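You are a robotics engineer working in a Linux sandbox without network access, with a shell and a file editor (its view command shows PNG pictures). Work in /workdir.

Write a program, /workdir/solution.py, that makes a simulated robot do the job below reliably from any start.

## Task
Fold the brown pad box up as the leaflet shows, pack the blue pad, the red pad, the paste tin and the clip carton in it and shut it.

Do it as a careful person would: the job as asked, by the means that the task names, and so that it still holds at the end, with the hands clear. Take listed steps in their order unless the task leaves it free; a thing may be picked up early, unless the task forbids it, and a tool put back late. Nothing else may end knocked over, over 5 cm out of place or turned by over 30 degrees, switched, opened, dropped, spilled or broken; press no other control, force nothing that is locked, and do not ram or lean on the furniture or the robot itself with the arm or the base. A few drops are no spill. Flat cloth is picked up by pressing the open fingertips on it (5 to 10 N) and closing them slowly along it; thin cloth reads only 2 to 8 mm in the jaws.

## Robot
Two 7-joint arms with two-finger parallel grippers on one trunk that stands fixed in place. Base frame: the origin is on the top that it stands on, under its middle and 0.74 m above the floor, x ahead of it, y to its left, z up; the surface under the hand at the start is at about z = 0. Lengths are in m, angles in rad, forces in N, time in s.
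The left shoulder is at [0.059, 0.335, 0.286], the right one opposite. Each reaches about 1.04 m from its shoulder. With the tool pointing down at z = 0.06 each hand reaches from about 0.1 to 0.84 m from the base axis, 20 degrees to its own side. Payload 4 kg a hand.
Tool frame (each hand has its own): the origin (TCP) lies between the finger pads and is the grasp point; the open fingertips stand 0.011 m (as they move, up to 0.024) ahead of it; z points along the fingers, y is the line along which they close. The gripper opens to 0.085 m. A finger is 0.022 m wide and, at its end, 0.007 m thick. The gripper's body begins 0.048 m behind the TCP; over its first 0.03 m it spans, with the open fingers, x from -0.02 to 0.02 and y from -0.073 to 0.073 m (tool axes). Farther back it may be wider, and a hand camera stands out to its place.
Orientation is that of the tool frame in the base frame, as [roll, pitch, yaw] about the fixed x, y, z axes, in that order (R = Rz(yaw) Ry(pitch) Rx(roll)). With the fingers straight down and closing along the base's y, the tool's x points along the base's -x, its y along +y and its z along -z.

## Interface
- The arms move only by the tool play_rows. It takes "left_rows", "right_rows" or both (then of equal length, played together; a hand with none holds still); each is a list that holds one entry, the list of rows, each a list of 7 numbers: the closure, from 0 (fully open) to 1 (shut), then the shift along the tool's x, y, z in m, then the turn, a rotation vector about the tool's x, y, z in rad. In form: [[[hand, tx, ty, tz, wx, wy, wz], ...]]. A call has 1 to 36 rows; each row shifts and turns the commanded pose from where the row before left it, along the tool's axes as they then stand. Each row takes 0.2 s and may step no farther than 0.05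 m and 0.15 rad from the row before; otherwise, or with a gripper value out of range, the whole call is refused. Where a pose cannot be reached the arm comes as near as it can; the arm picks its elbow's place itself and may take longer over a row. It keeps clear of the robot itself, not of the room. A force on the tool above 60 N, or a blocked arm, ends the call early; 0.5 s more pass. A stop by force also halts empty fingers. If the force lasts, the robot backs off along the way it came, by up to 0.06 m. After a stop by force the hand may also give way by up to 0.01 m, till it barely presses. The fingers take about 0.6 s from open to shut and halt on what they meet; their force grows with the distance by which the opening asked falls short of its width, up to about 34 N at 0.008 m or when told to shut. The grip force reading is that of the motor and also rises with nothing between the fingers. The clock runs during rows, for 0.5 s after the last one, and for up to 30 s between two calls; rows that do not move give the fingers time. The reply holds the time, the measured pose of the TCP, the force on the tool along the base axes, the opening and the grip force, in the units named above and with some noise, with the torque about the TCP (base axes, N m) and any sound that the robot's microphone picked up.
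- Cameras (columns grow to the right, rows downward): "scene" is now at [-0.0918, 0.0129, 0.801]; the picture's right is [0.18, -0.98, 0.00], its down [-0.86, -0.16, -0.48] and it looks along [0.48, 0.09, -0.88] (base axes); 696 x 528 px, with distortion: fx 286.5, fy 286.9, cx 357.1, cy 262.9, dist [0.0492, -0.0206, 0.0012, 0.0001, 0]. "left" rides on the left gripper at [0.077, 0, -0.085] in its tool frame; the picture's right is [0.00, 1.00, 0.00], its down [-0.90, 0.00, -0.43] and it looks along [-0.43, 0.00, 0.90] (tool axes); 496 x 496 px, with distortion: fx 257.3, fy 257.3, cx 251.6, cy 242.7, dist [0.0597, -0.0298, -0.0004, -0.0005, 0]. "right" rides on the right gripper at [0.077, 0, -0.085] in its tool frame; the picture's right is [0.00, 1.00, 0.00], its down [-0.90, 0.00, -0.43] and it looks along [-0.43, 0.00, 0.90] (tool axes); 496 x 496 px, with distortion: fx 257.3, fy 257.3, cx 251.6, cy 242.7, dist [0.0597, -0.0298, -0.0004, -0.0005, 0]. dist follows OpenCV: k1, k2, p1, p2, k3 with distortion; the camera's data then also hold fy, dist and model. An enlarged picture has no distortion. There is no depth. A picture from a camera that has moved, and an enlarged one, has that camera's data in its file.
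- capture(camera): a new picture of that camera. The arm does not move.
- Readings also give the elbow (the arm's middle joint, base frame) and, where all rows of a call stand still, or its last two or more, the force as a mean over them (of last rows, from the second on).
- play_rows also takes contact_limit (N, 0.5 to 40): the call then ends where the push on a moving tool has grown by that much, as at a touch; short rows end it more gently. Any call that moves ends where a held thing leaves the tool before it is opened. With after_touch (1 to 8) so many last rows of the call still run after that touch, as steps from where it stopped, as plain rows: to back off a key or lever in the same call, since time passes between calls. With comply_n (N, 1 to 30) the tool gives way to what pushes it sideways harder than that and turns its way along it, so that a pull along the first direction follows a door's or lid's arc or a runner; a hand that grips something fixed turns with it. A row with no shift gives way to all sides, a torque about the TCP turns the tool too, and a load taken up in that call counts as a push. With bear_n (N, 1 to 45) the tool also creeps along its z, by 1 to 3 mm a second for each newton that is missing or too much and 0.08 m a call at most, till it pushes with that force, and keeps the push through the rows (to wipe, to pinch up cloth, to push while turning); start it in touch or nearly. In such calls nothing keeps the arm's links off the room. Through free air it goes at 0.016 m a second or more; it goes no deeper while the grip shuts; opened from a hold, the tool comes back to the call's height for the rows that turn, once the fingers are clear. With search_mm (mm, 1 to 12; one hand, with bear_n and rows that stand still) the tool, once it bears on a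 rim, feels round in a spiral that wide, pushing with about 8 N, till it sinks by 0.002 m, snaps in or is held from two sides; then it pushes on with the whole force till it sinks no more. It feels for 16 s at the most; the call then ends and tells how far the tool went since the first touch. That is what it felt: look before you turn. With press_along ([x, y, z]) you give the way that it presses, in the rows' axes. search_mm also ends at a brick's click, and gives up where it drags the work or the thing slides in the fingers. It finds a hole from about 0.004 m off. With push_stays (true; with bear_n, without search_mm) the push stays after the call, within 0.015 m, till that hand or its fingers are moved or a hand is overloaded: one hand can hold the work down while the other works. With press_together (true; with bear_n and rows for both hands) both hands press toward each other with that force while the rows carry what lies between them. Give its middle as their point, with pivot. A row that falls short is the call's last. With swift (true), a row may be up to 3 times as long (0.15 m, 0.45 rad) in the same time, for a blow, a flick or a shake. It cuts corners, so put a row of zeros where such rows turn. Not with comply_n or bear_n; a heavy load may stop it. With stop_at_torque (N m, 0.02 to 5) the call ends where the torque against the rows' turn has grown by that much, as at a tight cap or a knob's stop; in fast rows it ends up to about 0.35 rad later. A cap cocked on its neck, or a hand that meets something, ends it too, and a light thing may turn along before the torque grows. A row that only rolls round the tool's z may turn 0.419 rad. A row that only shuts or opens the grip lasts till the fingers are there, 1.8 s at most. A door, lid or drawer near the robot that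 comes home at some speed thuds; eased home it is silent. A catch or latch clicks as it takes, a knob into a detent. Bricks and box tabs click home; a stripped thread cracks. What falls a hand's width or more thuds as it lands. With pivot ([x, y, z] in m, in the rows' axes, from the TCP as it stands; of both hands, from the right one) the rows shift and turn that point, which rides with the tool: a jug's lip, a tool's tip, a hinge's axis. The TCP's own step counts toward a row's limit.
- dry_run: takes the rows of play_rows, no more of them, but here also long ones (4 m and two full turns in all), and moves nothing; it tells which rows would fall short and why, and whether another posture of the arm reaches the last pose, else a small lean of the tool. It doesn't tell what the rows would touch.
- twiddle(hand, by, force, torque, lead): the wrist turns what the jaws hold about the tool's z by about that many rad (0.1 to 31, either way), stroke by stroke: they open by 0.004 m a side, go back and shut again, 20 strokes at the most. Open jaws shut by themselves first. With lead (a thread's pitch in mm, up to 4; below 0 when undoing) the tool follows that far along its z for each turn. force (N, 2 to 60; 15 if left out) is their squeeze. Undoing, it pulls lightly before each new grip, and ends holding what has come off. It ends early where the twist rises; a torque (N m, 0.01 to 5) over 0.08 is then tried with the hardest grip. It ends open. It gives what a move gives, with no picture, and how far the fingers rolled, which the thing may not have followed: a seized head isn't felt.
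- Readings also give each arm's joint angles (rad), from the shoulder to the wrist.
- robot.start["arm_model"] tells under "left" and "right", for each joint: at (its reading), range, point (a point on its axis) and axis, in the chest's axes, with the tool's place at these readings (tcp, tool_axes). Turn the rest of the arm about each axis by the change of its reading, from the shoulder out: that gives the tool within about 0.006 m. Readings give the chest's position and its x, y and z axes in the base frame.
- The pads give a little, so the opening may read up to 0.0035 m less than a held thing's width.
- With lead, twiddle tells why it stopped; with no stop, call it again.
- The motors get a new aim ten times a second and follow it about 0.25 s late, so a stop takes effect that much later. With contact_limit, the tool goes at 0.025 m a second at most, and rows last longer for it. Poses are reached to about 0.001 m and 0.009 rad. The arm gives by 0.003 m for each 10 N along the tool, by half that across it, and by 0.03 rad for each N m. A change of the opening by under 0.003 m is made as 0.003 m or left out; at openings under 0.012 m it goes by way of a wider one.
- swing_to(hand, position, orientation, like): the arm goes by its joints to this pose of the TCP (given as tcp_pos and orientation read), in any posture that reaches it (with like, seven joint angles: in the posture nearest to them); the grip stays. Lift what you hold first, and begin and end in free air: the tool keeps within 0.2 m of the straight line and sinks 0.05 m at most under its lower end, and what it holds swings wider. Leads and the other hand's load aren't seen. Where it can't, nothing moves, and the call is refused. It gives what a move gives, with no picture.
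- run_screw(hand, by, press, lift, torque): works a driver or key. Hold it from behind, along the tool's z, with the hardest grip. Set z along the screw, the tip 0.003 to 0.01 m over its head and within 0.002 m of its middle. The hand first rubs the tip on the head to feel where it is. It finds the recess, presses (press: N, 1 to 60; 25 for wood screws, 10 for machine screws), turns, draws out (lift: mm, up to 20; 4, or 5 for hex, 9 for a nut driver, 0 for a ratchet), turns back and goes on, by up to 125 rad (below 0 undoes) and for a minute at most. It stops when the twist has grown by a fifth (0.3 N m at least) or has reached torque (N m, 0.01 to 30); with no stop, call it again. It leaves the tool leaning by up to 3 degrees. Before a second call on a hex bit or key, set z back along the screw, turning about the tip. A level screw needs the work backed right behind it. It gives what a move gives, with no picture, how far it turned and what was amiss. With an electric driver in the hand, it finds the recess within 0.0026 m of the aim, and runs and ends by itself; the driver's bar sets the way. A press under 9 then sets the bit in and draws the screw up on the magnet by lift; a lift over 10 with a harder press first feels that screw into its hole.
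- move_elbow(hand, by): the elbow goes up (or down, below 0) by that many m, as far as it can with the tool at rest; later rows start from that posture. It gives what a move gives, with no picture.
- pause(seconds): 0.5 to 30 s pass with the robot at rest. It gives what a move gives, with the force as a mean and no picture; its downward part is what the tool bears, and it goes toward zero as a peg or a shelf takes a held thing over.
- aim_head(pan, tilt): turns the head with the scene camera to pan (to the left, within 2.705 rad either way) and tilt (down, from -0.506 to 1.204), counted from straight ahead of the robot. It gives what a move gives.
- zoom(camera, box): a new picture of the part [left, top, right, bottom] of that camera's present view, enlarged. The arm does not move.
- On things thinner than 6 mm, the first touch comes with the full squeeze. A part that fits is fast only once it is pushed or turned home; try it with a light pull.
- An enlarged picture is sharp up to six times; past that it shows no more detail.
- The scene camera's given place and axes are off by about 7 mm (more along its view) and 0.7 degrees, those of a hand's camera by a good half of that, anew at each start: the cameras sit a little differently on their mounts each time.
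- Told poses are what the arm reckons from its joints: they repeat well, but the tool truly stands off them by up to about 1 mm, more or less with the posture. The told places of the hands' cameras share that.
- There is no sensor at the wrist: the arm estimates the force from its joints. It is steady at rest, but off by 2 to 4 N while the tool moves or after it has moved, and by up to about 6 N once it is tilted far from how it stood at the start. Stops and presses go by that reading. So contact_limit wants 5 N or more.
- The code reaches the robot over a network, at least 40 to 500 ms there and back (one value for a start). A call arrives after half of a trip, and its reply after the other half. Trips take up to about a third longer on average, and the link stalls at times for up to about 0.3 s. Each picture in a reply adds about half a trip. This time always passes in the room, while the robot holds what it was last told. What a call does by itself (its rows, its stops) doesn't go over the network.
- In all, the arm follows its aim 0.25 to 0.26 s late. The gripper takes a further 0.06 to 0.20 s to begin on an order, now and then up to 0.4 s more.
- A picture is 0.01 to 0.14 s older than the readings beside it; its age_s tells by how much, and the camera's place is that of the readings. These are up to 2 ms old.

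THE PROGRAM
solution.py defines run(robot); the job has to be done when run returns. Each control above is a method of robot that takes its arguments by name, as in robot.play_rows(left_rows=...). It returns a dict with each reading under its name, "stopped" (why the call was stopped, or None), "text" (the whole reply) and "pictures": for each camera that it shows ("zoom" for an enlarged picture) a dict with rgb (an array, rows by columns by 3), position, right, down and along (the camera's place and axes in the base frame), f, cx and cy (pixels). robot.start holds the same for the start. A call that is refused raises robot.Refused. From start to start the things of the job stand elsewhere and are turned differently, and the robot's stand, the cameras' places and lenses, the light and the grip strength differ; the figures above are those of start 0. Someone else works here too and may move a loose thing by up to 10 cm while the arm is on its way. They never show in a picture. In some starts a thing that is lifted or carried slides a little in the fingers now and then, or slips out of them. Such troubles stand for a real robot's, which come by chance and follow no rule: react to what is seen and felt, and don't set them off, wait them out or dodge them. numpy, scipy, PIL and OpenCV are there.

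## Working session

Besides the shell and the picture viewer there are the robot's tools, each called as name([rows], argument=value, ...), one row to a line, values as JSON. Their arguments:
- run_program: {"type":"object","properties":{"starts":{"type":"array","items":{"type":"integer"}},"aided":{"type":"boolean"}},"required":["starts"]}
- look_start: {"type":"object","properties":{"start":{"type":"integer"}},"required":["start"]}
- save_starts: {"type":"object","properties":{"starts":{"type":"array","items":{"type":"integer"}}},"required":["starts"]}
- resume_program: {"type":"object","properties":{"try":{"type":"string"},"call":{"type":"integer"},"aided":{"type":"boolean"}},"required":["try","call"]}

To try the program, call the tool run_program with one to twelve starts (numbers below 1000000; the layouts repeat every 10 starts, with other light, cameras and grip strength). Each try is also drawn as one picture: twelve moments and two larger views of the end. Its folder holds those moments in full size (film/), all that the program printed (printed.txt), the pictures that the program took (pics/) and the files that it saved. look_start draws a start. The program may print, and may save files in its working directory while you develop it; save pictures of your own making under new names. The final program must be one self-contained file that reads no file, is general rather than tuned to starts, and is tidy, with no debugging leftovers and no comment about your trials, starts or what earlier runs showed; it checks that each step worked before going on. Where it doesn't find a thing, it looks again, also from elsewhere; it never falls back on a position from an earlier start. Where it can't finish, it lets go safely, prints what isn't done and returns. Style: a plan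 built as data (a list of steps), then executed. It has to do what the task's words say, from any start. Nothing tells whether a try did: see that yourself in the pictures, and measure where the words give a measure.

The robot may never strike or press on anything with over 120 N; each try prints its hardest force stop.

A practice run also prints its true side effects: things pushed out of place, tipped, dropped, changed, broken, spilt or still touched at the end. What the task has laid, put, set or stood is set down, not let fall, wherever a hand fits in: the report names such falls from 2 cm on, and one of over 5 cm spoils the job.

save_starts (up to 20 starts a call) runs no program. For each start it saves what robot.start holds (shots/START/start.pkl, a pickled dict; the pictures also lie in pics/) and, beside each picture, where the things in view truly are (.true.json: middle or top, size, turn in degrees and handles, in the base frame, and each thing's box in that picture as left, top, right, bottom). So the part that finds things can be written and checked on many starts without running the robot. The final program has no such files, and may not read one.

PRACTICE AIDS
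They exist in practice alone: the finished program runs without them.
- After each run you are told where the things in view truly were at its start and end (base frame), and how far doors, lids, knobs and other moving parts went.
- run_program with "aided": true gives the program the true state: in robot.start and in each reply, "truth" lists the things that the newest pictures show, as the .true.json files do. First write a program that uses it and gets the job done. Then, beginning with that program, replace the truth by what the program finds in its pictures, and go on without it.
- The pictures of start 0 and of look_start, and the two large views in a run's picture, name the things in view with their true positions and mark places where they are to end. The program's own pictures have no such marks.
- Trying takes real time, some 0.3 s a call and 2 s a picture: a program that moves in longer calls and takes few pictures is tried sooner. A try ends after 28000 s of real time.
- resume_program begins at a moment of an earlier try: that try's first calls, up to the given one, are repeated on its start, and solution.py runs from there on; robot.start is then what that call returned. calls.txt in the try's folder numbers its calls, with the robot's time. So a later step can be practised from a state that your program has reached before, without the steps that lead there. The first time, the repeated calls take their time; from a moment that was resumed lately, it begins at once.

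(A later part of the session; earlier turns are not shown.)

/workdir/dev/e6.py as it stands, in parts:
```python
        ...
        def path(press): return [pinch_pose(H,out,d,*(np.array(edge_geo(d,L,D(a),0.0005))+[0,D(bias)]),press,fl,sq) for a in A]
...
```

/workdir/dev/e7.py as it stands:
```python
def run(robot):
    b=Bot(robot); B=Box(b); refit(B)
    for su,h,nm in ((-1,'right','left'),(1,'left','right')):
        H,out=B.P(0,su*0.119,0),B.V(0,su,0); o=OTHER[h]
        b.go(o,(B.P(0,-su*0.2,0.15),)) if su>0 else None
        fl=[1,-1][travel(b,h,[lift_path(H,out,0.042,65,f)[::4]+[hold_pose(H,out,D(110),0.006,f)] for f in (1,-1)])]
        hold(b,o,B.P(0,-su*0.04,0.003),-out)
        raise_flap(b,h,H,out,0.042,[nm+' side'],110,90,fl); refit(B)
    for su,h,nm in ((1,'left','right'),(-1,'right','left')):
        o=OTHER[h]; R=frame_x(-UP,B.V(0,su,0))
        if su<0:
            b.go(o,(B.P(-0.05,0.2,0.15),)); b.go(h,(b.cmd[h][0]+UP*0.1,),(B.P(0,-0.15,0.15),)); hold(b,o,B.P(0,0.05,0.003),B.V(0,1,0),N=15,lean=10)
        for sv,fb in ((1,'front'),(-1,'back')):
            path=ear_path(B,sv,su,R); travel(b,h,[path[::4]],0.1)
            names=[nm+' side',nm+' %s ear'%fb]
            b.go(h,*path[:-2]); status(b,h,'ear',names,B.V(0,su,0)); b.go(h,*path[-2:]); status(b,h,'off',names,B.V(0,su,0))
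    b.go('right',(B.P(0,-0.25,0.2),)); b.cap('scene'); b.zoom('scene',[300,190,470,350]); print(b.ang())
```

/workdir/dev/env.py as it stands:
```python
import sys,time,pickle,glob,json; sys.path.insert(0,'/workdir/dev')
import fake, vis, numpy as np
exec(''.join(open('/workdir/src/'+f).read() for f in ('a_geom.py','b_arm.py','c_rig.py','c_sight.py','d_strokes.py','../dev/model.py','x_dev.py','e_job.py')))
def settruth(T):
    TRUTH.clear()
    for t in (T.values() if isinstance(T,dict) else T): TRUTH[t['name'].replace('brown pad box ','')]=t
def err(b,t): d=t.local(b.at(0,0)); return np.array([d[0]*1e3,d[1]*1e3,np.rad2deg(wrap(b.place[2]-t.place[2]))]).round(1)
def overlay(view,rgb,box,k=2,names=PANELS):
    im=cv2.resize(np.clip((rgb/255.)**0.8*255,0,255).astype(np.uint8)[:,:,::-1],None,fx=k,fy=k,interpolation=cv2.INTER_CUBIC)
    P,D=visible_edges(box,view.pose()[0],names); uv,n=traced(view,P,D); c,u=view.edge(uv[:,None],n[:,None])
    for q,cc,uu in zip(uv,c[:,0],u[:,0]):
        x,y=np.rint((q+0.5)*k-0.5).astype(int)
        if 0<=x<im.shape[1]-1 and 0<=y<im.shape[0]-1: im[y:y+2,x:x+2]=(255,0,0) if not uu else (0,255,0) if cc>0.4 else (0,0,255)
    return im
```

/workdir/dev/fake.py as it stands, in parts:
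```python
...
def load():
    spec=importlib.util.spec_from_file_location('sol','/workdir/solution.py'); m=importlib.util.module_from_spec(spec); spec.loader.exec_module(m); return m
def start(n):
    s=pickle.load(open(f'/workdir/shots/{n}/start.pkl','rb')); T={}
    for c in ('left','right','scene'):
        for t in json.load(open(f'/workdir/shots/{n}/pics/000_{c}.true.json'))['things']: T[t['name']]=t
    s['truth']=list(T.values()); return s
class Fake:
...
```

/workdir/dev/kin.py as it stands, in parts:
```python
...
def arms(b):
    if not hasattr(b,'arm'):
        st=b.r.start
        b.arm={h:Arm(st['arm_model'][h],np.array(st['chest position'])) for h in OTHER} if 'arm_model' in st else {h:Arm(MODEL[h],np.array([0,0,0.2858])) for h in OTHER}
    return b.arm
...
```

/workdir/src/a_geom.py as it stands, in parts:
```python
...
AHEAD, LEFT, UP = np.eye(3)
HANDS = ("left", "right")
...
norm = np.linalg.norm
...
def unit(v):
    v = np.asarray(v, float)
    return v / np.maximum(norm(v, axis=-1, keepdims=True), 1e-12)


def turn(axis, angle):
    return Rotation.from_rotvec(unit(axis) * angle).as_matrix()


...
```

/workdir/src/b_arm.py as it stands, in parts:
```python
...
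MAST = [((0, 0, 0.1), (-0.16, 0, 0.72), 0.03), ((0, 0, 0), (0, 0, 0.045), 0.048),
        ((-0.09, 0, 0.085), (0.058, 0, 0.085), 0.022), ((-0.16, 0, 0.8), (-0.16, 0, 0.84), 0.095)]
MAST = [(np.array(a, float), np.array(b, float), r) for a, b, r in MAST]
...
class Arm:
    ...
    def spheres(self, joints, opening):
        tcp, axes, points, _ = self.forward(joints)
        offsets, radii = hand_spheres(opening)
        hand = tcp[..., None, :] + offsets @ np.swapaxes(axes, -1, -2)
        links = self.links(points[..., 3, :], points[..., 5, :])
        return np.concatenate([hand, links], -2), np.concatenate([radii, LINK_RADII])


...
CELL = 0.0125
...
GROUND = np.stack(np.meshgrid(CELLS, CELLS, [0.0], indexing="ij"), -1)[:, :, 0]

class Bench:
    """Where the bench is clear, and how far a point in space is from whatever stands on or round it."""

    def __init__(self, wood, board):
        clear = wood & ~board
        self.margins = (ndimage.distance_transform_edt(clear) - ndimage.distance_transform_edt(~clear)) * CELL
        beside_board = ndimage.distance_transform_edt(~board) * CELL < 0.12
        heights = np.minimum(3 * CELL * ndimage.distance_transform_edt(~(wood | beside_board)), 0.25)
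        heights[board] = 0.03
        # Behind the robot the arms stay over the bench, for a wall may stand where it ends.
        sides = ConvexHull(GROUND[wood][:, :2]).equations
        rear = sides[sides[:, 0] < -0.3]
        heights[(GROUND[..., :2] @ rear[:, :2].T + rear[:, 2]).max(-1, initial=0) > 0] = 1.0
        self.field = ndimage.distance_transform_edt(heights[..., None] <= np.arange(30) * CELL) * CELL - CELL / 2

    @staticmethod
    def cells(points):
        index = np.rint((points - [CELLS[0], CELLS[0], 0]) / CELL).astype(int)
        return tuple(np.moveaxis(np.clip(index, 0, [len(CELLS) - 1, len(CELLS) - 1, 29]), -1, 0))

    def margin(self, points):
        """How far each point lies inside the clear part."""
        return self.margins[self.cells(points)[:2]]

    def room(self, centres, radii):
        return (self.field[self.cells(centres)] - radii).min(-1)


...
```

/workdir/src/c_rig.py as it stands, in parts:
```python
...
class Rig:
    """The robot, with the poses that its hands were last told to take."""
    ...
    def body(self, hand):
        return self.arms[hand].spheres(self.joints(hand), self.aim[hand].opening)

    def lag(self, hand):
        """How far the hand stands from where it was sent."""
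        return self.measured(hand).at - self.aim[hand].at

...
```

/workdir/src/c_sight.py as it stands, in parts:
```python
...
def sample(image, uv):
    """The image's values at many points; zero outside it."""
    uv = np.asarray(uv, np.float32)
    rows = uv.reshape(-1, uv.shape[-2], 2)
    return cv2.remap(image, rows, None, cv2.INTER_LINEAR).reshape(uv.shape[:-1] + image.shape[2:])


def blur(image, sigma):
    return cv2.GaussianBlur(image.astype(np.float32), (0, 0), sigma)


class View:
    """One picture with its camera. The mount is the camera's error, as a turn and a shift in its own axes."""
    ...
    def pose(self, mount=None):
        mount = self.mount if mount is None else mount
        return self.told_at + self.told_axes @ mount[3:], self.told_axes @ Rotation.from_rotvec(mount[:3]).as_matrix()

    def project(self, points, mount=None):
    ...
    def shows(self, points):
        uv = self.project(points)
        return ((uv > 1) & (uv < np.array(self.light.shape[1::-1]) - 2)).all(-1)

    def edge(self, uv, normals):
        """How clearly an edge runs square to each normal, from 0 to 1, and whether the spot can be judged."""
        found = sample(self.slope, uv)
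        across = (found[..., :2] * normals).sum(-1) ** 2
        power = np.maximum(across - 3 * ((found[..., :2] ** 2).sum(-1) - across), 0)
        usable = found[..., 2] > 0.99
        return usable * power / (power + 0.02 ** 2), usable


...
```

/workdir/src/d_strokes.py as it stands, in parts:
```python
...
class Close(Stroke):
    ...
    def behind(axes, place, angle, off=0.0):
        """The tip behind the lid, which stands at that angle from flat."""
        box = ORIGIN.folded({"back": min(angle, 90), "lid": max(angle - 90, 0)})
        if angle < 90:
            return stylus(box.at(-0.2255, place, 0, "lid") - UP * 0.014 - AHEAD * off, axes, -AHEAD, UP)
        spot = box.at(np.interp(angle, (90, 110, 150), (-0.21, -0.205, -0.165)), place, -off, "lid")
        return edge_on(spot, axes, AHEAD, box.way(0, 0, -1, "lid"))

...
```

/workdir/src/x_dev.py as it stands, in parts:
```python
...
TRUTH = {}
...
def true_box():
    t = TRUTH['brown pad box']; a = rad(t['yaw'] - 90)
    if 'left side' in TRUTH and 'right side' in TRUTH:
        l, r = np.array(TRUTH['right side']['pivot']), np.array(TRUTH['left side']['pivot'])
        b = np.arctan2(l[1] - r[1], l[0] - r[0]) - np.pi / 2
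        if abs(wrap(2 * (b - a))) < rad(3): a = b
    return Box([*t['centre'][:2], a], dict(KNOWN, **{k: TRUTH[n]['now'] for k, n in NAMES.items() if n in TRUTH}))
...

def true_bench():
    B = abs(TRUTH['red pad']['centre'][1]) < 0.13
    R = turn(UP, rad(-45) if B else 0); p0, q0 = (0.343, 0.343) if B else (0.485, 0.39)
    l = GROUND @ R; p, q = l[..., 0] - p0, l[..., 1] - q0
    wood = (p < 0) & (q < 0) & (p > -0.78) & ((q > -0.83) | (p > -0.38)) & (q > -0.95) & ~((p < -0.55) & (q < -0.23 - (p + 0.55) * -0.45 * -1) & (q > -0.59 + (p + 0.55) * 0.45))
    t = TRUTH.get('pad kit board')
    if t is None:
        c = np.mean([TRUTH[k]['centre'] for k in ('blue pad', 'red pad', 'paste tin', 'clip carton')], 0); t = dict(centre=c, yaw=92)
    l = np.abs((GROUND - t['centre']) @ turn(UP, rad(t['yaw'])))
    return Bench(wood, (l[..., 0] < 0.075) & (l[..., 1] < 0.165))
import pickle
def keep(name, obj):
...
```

View /tmp/p.png

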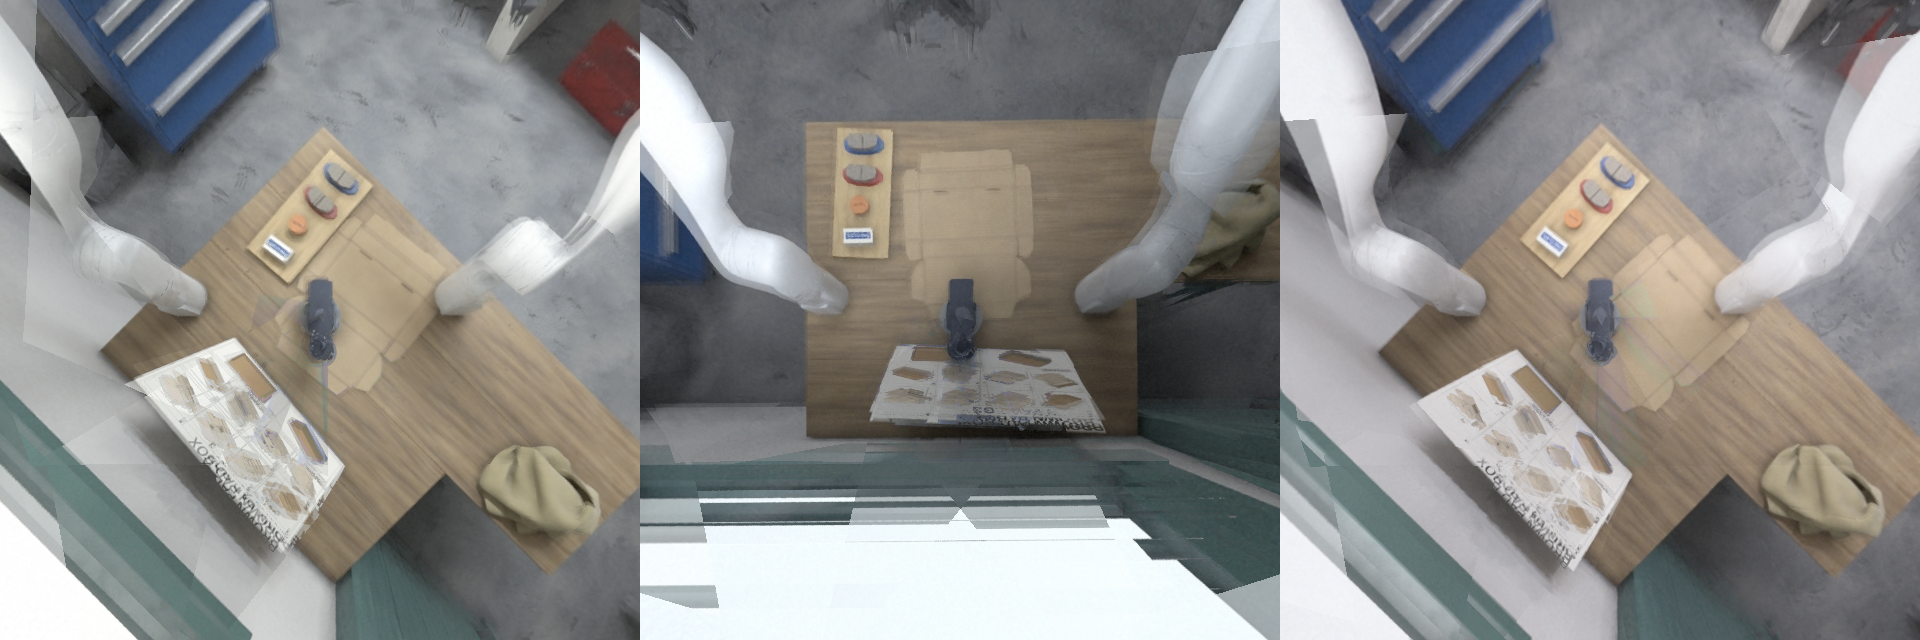

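View /tmp/q.png

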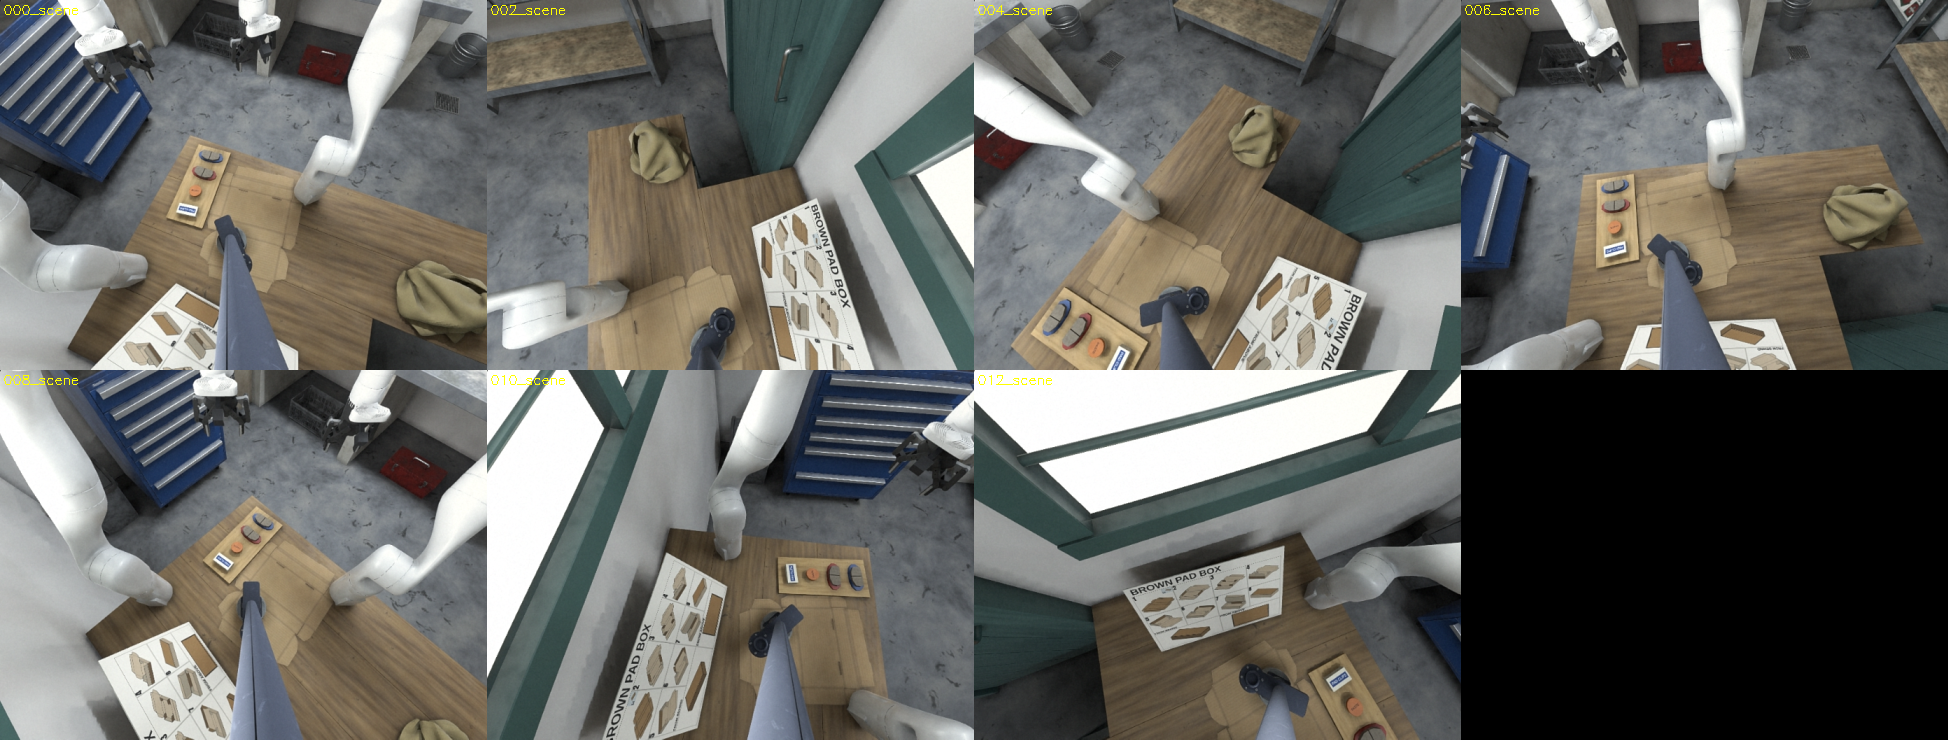

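```bash
cd /workdir; cat > dev/pano2.py <<'E'
import sys; sys.path.insert(0,'/workdir/dev')
from env import *
def region(v,c,r=0.03):
    P=GROUND[norm(GROUND[...,:2]-c,axis=-1)<r]; P=P[v.shows(P)]
    if not len(P): return None
    uv=v.project(P)[None]; return np.append(np.median(sample(v.tint,uv)[0],0),np.median(sample(v.light,uv)[0].mean(-1)))
for n in list(range(20)):
    st=fake.start(n); v=View(st['pictures']['scene'],'scene',np.zeros(6)); settruth(st['truth'])
    B = abs(TRUTH['red pad']['centre'][1]) < 0.13
    spots=dict(wood=(-0.05,-0.42),dark=(-0.1,0.38),cloth=(-0.4,-0.55),floor=(0.45,-0.25),leaf=(-0.2,0.2),notch=(-0.5,-0.32)) if B else dict(wood=(0.3,-0.27),dark=(-0.2,0.3),cloth=(0.15,-0.7),floor=(0.6,0.1),leaf=(-0.1,0.1),notch=(-0.05,-0.55))
    w=region(v,spots['wood']); s='%2d %s wood %s'%(n,'AB'[B],w.round(2))
    s+=' blank %s'%(region(v,true_box().place[:2])-w).round(2)
    for k in list(spots)[1:]:
        r=region(v,spots[k]); 
        if r is not None: s+=' %s %s'%(k,(r-w).round(2))
    print(s)
E
OMP_NUM_THREADS=1 python3 dev/pano2.py; grep -n "bear\|slide\|def " dev/e4.py dev/e5.py dev/e6.py dev/e7.py dev/e8.py dev/e9.py | head -30; cat runs/014_start*/calls.txt | head -30
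```

```text
 0 A wood [0.22 0.33 4.19] blank [-0.01  0.    0.45] dark [-0.    0.04 -0.64] cloth [ 0.    0.05 -0.96] floor [-0.17 -0.25  0.26] leaf [-0.04 -0.05 -0.07] notch [-0.17 -0.23 -0.83]
 1 A wood [0.21 0.26 4.13] blank [-0.    0.02  0.38] dark [ 0.02  0.05 -0.15] cloth [-0.07  0.06 -0.78] floor [-0.16 -0.25 -0.1 ] leaf [ 0.   -0.01  0.03] notch [-0.16 -0.22 -0.75]
 2 A wood [0.18 0.25 4.27] blank [0.02 0.04 0.41] dark [ 0.04  0.08 -0.43] cloth [ 0.01  0.09 -0.91] floor [-0.13 -0.2   0.25] leaf [-0.11 -0.13  0.42] notch [-0.15 -0.21 -0.86]
 3 B wood [0.14 0.21 4.32] blank [-0.01  0.03  0.37] dark [-0.11 -0.17  0.52] cloth [-0.07  0.05  0.21] floor [-0.17 -0.24  0.23] leaf [-0.09 -0.1   0.32]
 4 A wood [0.23 0.3  4.44] blank [0.   0.03 0.27] dark [ 0.03  0.07 -0.31] floor [-0.15 -0.22  0.23] leaf [-0.07 -0.09  0.04]
 5 B wood [0.2  0.27 4.59] blank [-0.02  0.03  0.21] dark [ 0.01  0.05 -0.44] cloth [-0.08  0.05 -0.14] floor [-0.15 -0.21  0.22] leaf [-0.18 -0.3   0.02] notch [-0.15 -0.19 -0.9 ]
 6 A wood [0.2  0.32 4.17] blank [-0.01  0.    0.48] dark [ 0.01  0.03 -0.42] cloth [-0.    0.06 -1.04] floor [-0.18 -0.26  0.14] leaf [ 0.03  0.04 -0.13] notch [-0.16 -0.25 -0.95]
 7 B wood [0.23 0.31 4.72] blank [-0.03  0.    0.3 ] dark [-0.01 -0.02 -0.52] cloth [-0.08  0.04 -0.01] floor [-0.16 -0.23  0.1 ] leaf [-0.12 -0.18  0.36] notch [-0.17 -0.23 -1.15]
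 8 B wood [0.14 0.2  4.68] blank [-0.02  0.03  0.18] dark [ 0.02  0.07 -0.38] floor [-0.16 -0.22  0.22] leaf [-0.13 -0.16  0.44]
 9 A wood [0.23 0.29 4.31] blank [-0.01  0.02  0.36] dark [ 0.01  0.04 -0.33] cloth [-0.02  0.08 -0.99] floor [-0.17 -0.24  0.14] leaf [-0.06 -0.09  0.19] notch [-0.15 -0.21 -0.83]
10 A wood [0.16 0.28 4.25] blank [-0.01  0.01  0.28] dark [ 0.01  0.02 -0.32] cloth [-0.09  0.08 -0.91] floor [-0.17 -0.25  0.1 ] leaf [-0.09 -0.14  0.46] notch [-0.18 -0.26 -0.62]
11 A wood [0.22 0.3  4.55] blank [-0.02  0.02  0.34] dark [-0.03 -0.06 -0.44] cloth [ 0.02  0.04 -0.66] floor [-0.19 -0.26 -0.05] leaf [ 0.    0.02 -0.22] notch [-0.17 -0.24 -0.95]
12 A wood [0.23 0.28 4.66] blank [-0.04 -0.01  0.42] dark [-0.02 -0.04 -0.3 ] cloth [ 0.02  0.04 -0.85] floor [-0.18 -0.28 -0.11] leaf [-0.13 -0.19  0.42] notch [-0.17 -0.27 -1.03]
13 B wood [0.13 0.21 4.79] blank [-0.01  0.06  0.14] dark [ 0.    0.02 -0.23] cloth [-0.06  0.08 -0.1 ] floor [-0.16 -0.22  0.24] leaf [-0.1  -0.11  0.25] notch [-0.16 -0.19 -0.92]
14 A wood [0.14 0.2  4.4 ] blank [-0.01  0.02  0.45] dark [ 0.01  0.03 -0.43] cloth [ 0.01  0.06 -1.12] floor [-0.16 -0.25  0.01] leaf [-0.07 -0.11  0.09] notch [-0.18 -0.23 -1.09]
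15 B wood [0.17 0.27 4.89] blank [-0.03  0.03  0.31] cloth [-0.06  0.05 -0.05] floor [-0.16 -0.22  0.22] notch [-0.17 -0.21 -1.01]
16 A wood [0.17 0.28 4.43] blank [0.   0.03 0.27] dark [ 0.02  0.07 -0.48] cloth [ 0.01  0.08 -0.98] floor [-0.17 -0.24  0.21] leaf [-0.02 -0.   -0.01] notch [-0.17 -0.21 -0.78]
17 B wood [0.18 0.19 4.7 ] blank [-0.02  0.03  0.26] dark [ 0.    0.04 -0.4 ] cloth [-0.07  0.06 -0.13] floor [-0.17 -0.23  0.16] leaf [-0.15 -0.19  0.51]
18 B wood [0.2  0.32 4.68] blank [-0.04 -0.01  0.38] dark [-0.    0.02 -0.55] floor [-0.17 -0.24  0.18] leaf [-0.14 -0.2   0.43]
19 A wood [0.18 0.29 4.18] blank [0.02 0.02 0.55] dark [ 0.03  0.06 -0.19] floor [-0.14 -0.23  0.03] leaf [0.04 0.06 0.03]
dev/e4.py:1:def run(robot):
dev/e4.py:4:    def st(s):
dev/e4.py:9:    def at(s,z): return (tipp(H+out*(s+0.0063)+UP*z,Rd),Rd,1)
dev/e5.py:1:def run(robot):
dev/e5.py:3:    def st(s):
dev/e5.py:5:    def pry(H,out,d,L,fl,top=35):
dev/e6.py:1:def run(robot):
dev/e6.py:3:    def pry(H,out,d,L,fl,name,tops,N=25,sq=0.005,bias=1):
dev/e6.py:6:        def st(s):
dev/e6.py:14:        def path(press): return [pinch_pose(H,out,d,*(np.array(edge_geo(d,L,D(a),0.0005))+[0,D(bias)]),press,fl,sq) for a in A]
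dev/e6.py:18:        b.go(h,(p,R,g),(p,R,g),(p-UP*0.012,),(p-UP*0.016,)); press=0.006+bear(b,h,N); st('down %.4f'%press)
dev/e7.py:1:def run(robot):
dev/e8.py:2:def reachlen(b,h,d,n=36,step=0.006):
dev/e8.py:7:def run(robot):
dev/e8.py:9:    def yaw(a): return rot(UP,D(a))@frame([0,0,-1],[0,1,0])
dev/e9.py:1:def run(robot):
1 4.8 s swing_to
2 5.2 s dry_run
3 5.7 s dry_run
4 6.0 s dry_run
5 14.4 s swing_to
6 16.1 s play_rows
7 17.6 s play_rows
8 19.9 s play_rows
9 20.2 s capture
10 23.1 s play_rows
11 28.5 s swing_to
12 30.2 s play_rows
13 31.4 s play_rows
14 32.8 s play_rows
15 34.0 s play_rows
16 35.4 s play_rows
17 36.6 s play_rows
18 38.1 s play_rows
19 38.5 s capture
20 39.0 s zoom
```

```bash
cd /workdir; python3 - <<'E'
import cv2,numpy as np,pickle,glob
ims=[]
for n in (0,3,5,11,13,17):
    s=pickle.load(open(f'shots/{n}/start.pkl','rb'))
    import json
    T={t['name']:t for t in json.load(open(f'shots/{n}/pics/000_scene.true.json'))['things']}
    b=np.array([T[k]['box'] for k in ('blue pad','red pad','paste tin','clip carton') if k in T]); c=((b[:,:2].min(0)+b[:,2:].max(0))//2)
    im=s['pictures']['scene']['rgb'][c[1]-64:c[1]+64,c[0]-64:c[0]+64,::-1]
    ims.append(cv2.resize(im,None,fx=4,fy=4,interpolation=cv2.INTER_CUBIC))
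cv2.imwrite('/tmp/p.png',np.vstack([np.hstack(ims[:3]),np.hstack(ims[3:])]))
E
ls runs/*/pics | grep -c left; grep -ln "pack" runs/*/printed.txt | head; grep -l "blue pad \[" runs/*/printed.txt
```

```text
104
runs/022_start0/printed.txt
runs/022_start6/printed.txt
runs/035_start0/printed.txt
runs/036_start0/printed.txt
```

View /tmp/p.png

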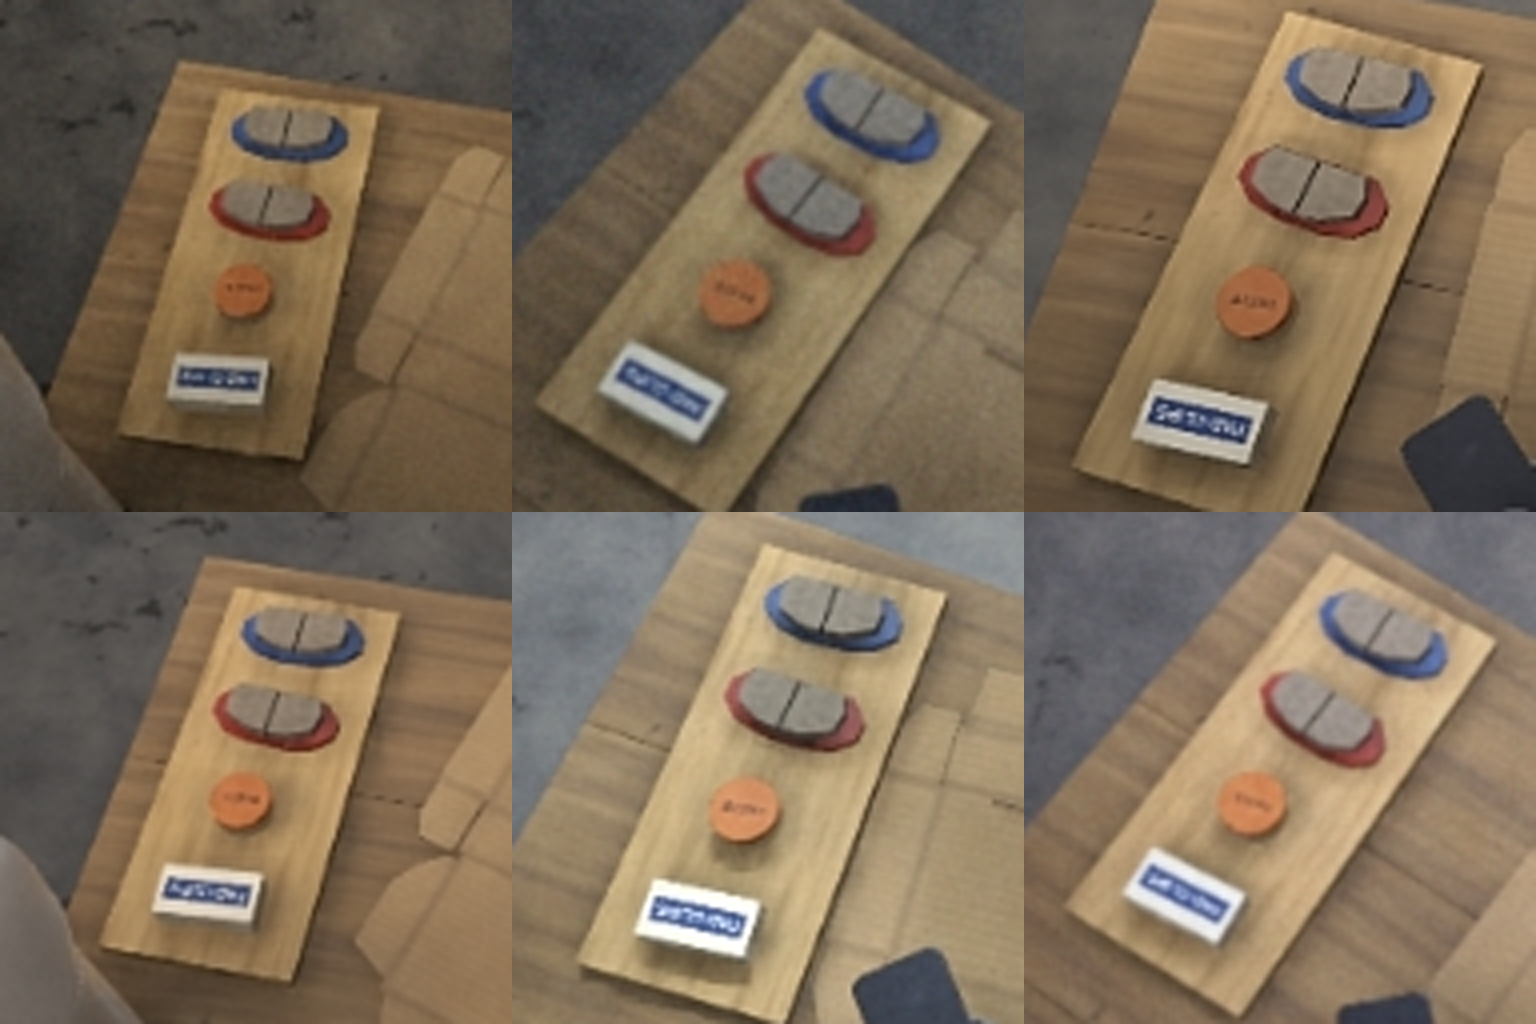

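```bash
cd /workdir; python3 - <<'E'
import re
s=open('src/b_arm.py').read()
a=s.index('class Bench:'); b=s.index('    @staticmethod\n    def cells')
s=s[:a]+'''def depth_in(mask):
    """How far each cell lies inside a mask; below zero outside it."""
    return (ndimage.distance_transform_edt(mask) - ndimage.distance_transform_edt(~mask)) * CELL


class Bench:
    """Where the bench is clear, and how far a point in space is from whatever stands on or round it."""

    def __init__(self, wood, things, board):
        self.wood, self.things, self.board = wood, things, board
        self.footing, self.leeway = depth_in(wood), -depth_in(things | board)
        heights = np.where(things, np.minimum(3 * depth_in(things), 0.25), 0.001 * ~wood)
        heights[board] = 0.03
        # Behind the robot the arms stay over the bench, for a wall may stand where it ends.
        sides = ConvexHull(GROUND[wood][:, :2]).equations
        rear = sides[sides[:, 0] < -0.3]
        heights[(GROUND[..., :2] @ rear[:, :2].T + rear[:, 2]).max(-1, initial=0) > 0] = 1.0
        self.field = ndimage.distance_transform_edt(heights[..., None] <= np.arange(30) * CELL) * CELL - CELL / 2

'''+s[b:]
a=s.index('    def margin(self, points):'); b=s.index('    def room(self')
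s=s[:a]+'''    def support(self, points):
        """How far each point lies inside the bench's edge."""
        return self.footing[self.cells(points)[:2]]

    def margin(self, points):
        """How far each point lies from the things on the bench."""
        return self.leeway[self.cells(points)[:2]]

'''+s[b:]
open('src/b_arm.py','w').write(s)

s=open('src/c_sight.py').read()
s=s.replace('''    def edge(self, uv, normals):''','''    def behind(self, points, centres, radii):
        """Which points these spheres hide."""
        eye = self.pose()[0]
        away = norm(centres - eye, axis=1)
        return (unit(points - eye) @ unit(centres - eye).T > np.sqrt(np.maximum(1 - (radii / away) ** 2, 0))).any(-1)

    def edge(self, uv, normals):''')
s+='''
# ---------------------------------------------------------------- finding the bench

def opened(mask, cells):
    return cv2.morphologyEx(np.uint8(mask), cv2.MORPH_OPEN, cv2.getStructuringElement(cv2.MORPH_ELLIPSE, (cells, cells))) > 0


def survey(views, body, board):
    """The bench from pictures all round: its wood, and what stands on it. The robot's body is a set of spheres."""
    votes, count = np.zeros(GROUND.shape[:2] + (2,)), np.zeros(GROUND.shape[:2])
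    for view in views:
        uv = view.project(GROUND)
        seen = view.shows(GROUND) & ~view.behind(GROUND, *body)
        tint, light = sample(blur(view.tint, 1.5), uv), sample(view.light, uv).mean(-1)
        near = seen & (sample(np.uint8(view.brown), uv) > 0) & (norm(GROUND, axis=-1) < 0.45)
        red, yellow = np.moveaxis(tint - np.median(tint[near], 0), -1, 0)
        coloured = red + yellow > -0.16
        wood = coloured & (np.abs(red - 0.7 * yellow) < 0.06)
        floor = ~coloured & (light < np.median(light[near]) - 0.45)
        votes[seen] += np.dstack([wood, floor])[seen]
        count += seen
    nearest = tuple(ndimage.distance_transform_edt(count == 0, return_distances=False, return_indices=True))
    wood, floor = np.moveaxis(votes[nearest] > 0.5 * count[nearest][..., None], -1, 0)
    labels, _ = ndimage.label(opened(wood | board, 5))
    wood = labels == np.bincount(labels[labels > 0]).argmax()
    wood = ~opened(~wood, 4)
    sides = ConvexHull(GROUND[wood][:, :2]).equations
    within = (GROUND[..., :2] @ sides[:, :2].T + sides[:, 2]).max(-1) < 0
    things = opened(within & ~wood & ~opened(floor, 5), 5)
    return Bench(wood, ndimage.binary_dilation(things, iterations=2, mask=~wood), board)
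'''
open('src/c_sight.py','w').write(s)

s=open('src/c_rig.py').read()
s=s.replace('''    def lag(self, hand):''','''    def shape(self):
        """Spheres round the whole robot but its head."""
        posts = MAST[:-1] + [arm.column for arm in self.arms.values()]
        parts = [(np.linspace(a, b, 24)[:22], np.full(22, r)) for a, b, r in posts] + [self.body(hand) for hand in HANDS]
        return np.vstack([centres for centres, _ in parts]), np.concatenate([radii for _, radii in parts]) + 0.012

    def lag(self, hand):''')
open('src/c_rig.py','w').write(s)
s=open('src/x_dev.py').read()
a=s.index('def true_bench'); b=s.index('import pickle')
s=s[:a]+'''def true_board():
    c = np.array([TRUTH[k]['centre'] for k in ('blue pad', 'red pad', 'paste tin', 'clip carton')]); d = c[0] - c[-1]
    l = np.abs((GROUND - c.mean(0)) @ turn(UP, np.arctan2(d[1], d[0])))
    return (l[..., 1] < 0.075) & (l[..., 0] < 0.17)
'''+s[b:]
open('src/x_dev.py','w').write(s)
E
cat > dev/pano3.py <<'E'
import sys; sys.path.insert(0,'/workdir/dev')
from env import *
def bench_of(n):
    st=fake.start(n); settruth(st['truth']); r=fake.Fake(n); rig=Rig(r)
    fs=sorted(glob.glob(f'/workdir/runs/042_start{n}/pics/*_scene.png'))
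    views=[View(vis.load(f),'scene',np.zeros(6)) for f in fs]
    rig.bench=survey(views,rig.shape(),true_board()); return rig
def draw(b):
    im=np.zeros(b.wood.shape+(3,),np.uint8); im[b.wood]=(60,110,150); im[b.things]=(0,0,255); im[b.board]=(0,255,255); im[b.field[...,-1]<0]//=2; im[b.field[...,-1]<0]+=np.uint8([90,0,0])
    return cv2.resize(im[::-1,::-1],None,fx=5,fy=5,interpolation=cv2.INTER_NEAREST)
if __name__=='__main__':
    cv2.imwrite('/tmp/p.png',np.hstack([draw(bench_of(n).bench) for n in (13,14,17)]))
E
time OMP_NUM_THREADS=1 python3 dev/pano3.py
```

```text
real	0m3.776s
user	0m2.340s
sys	0m0.380s
```

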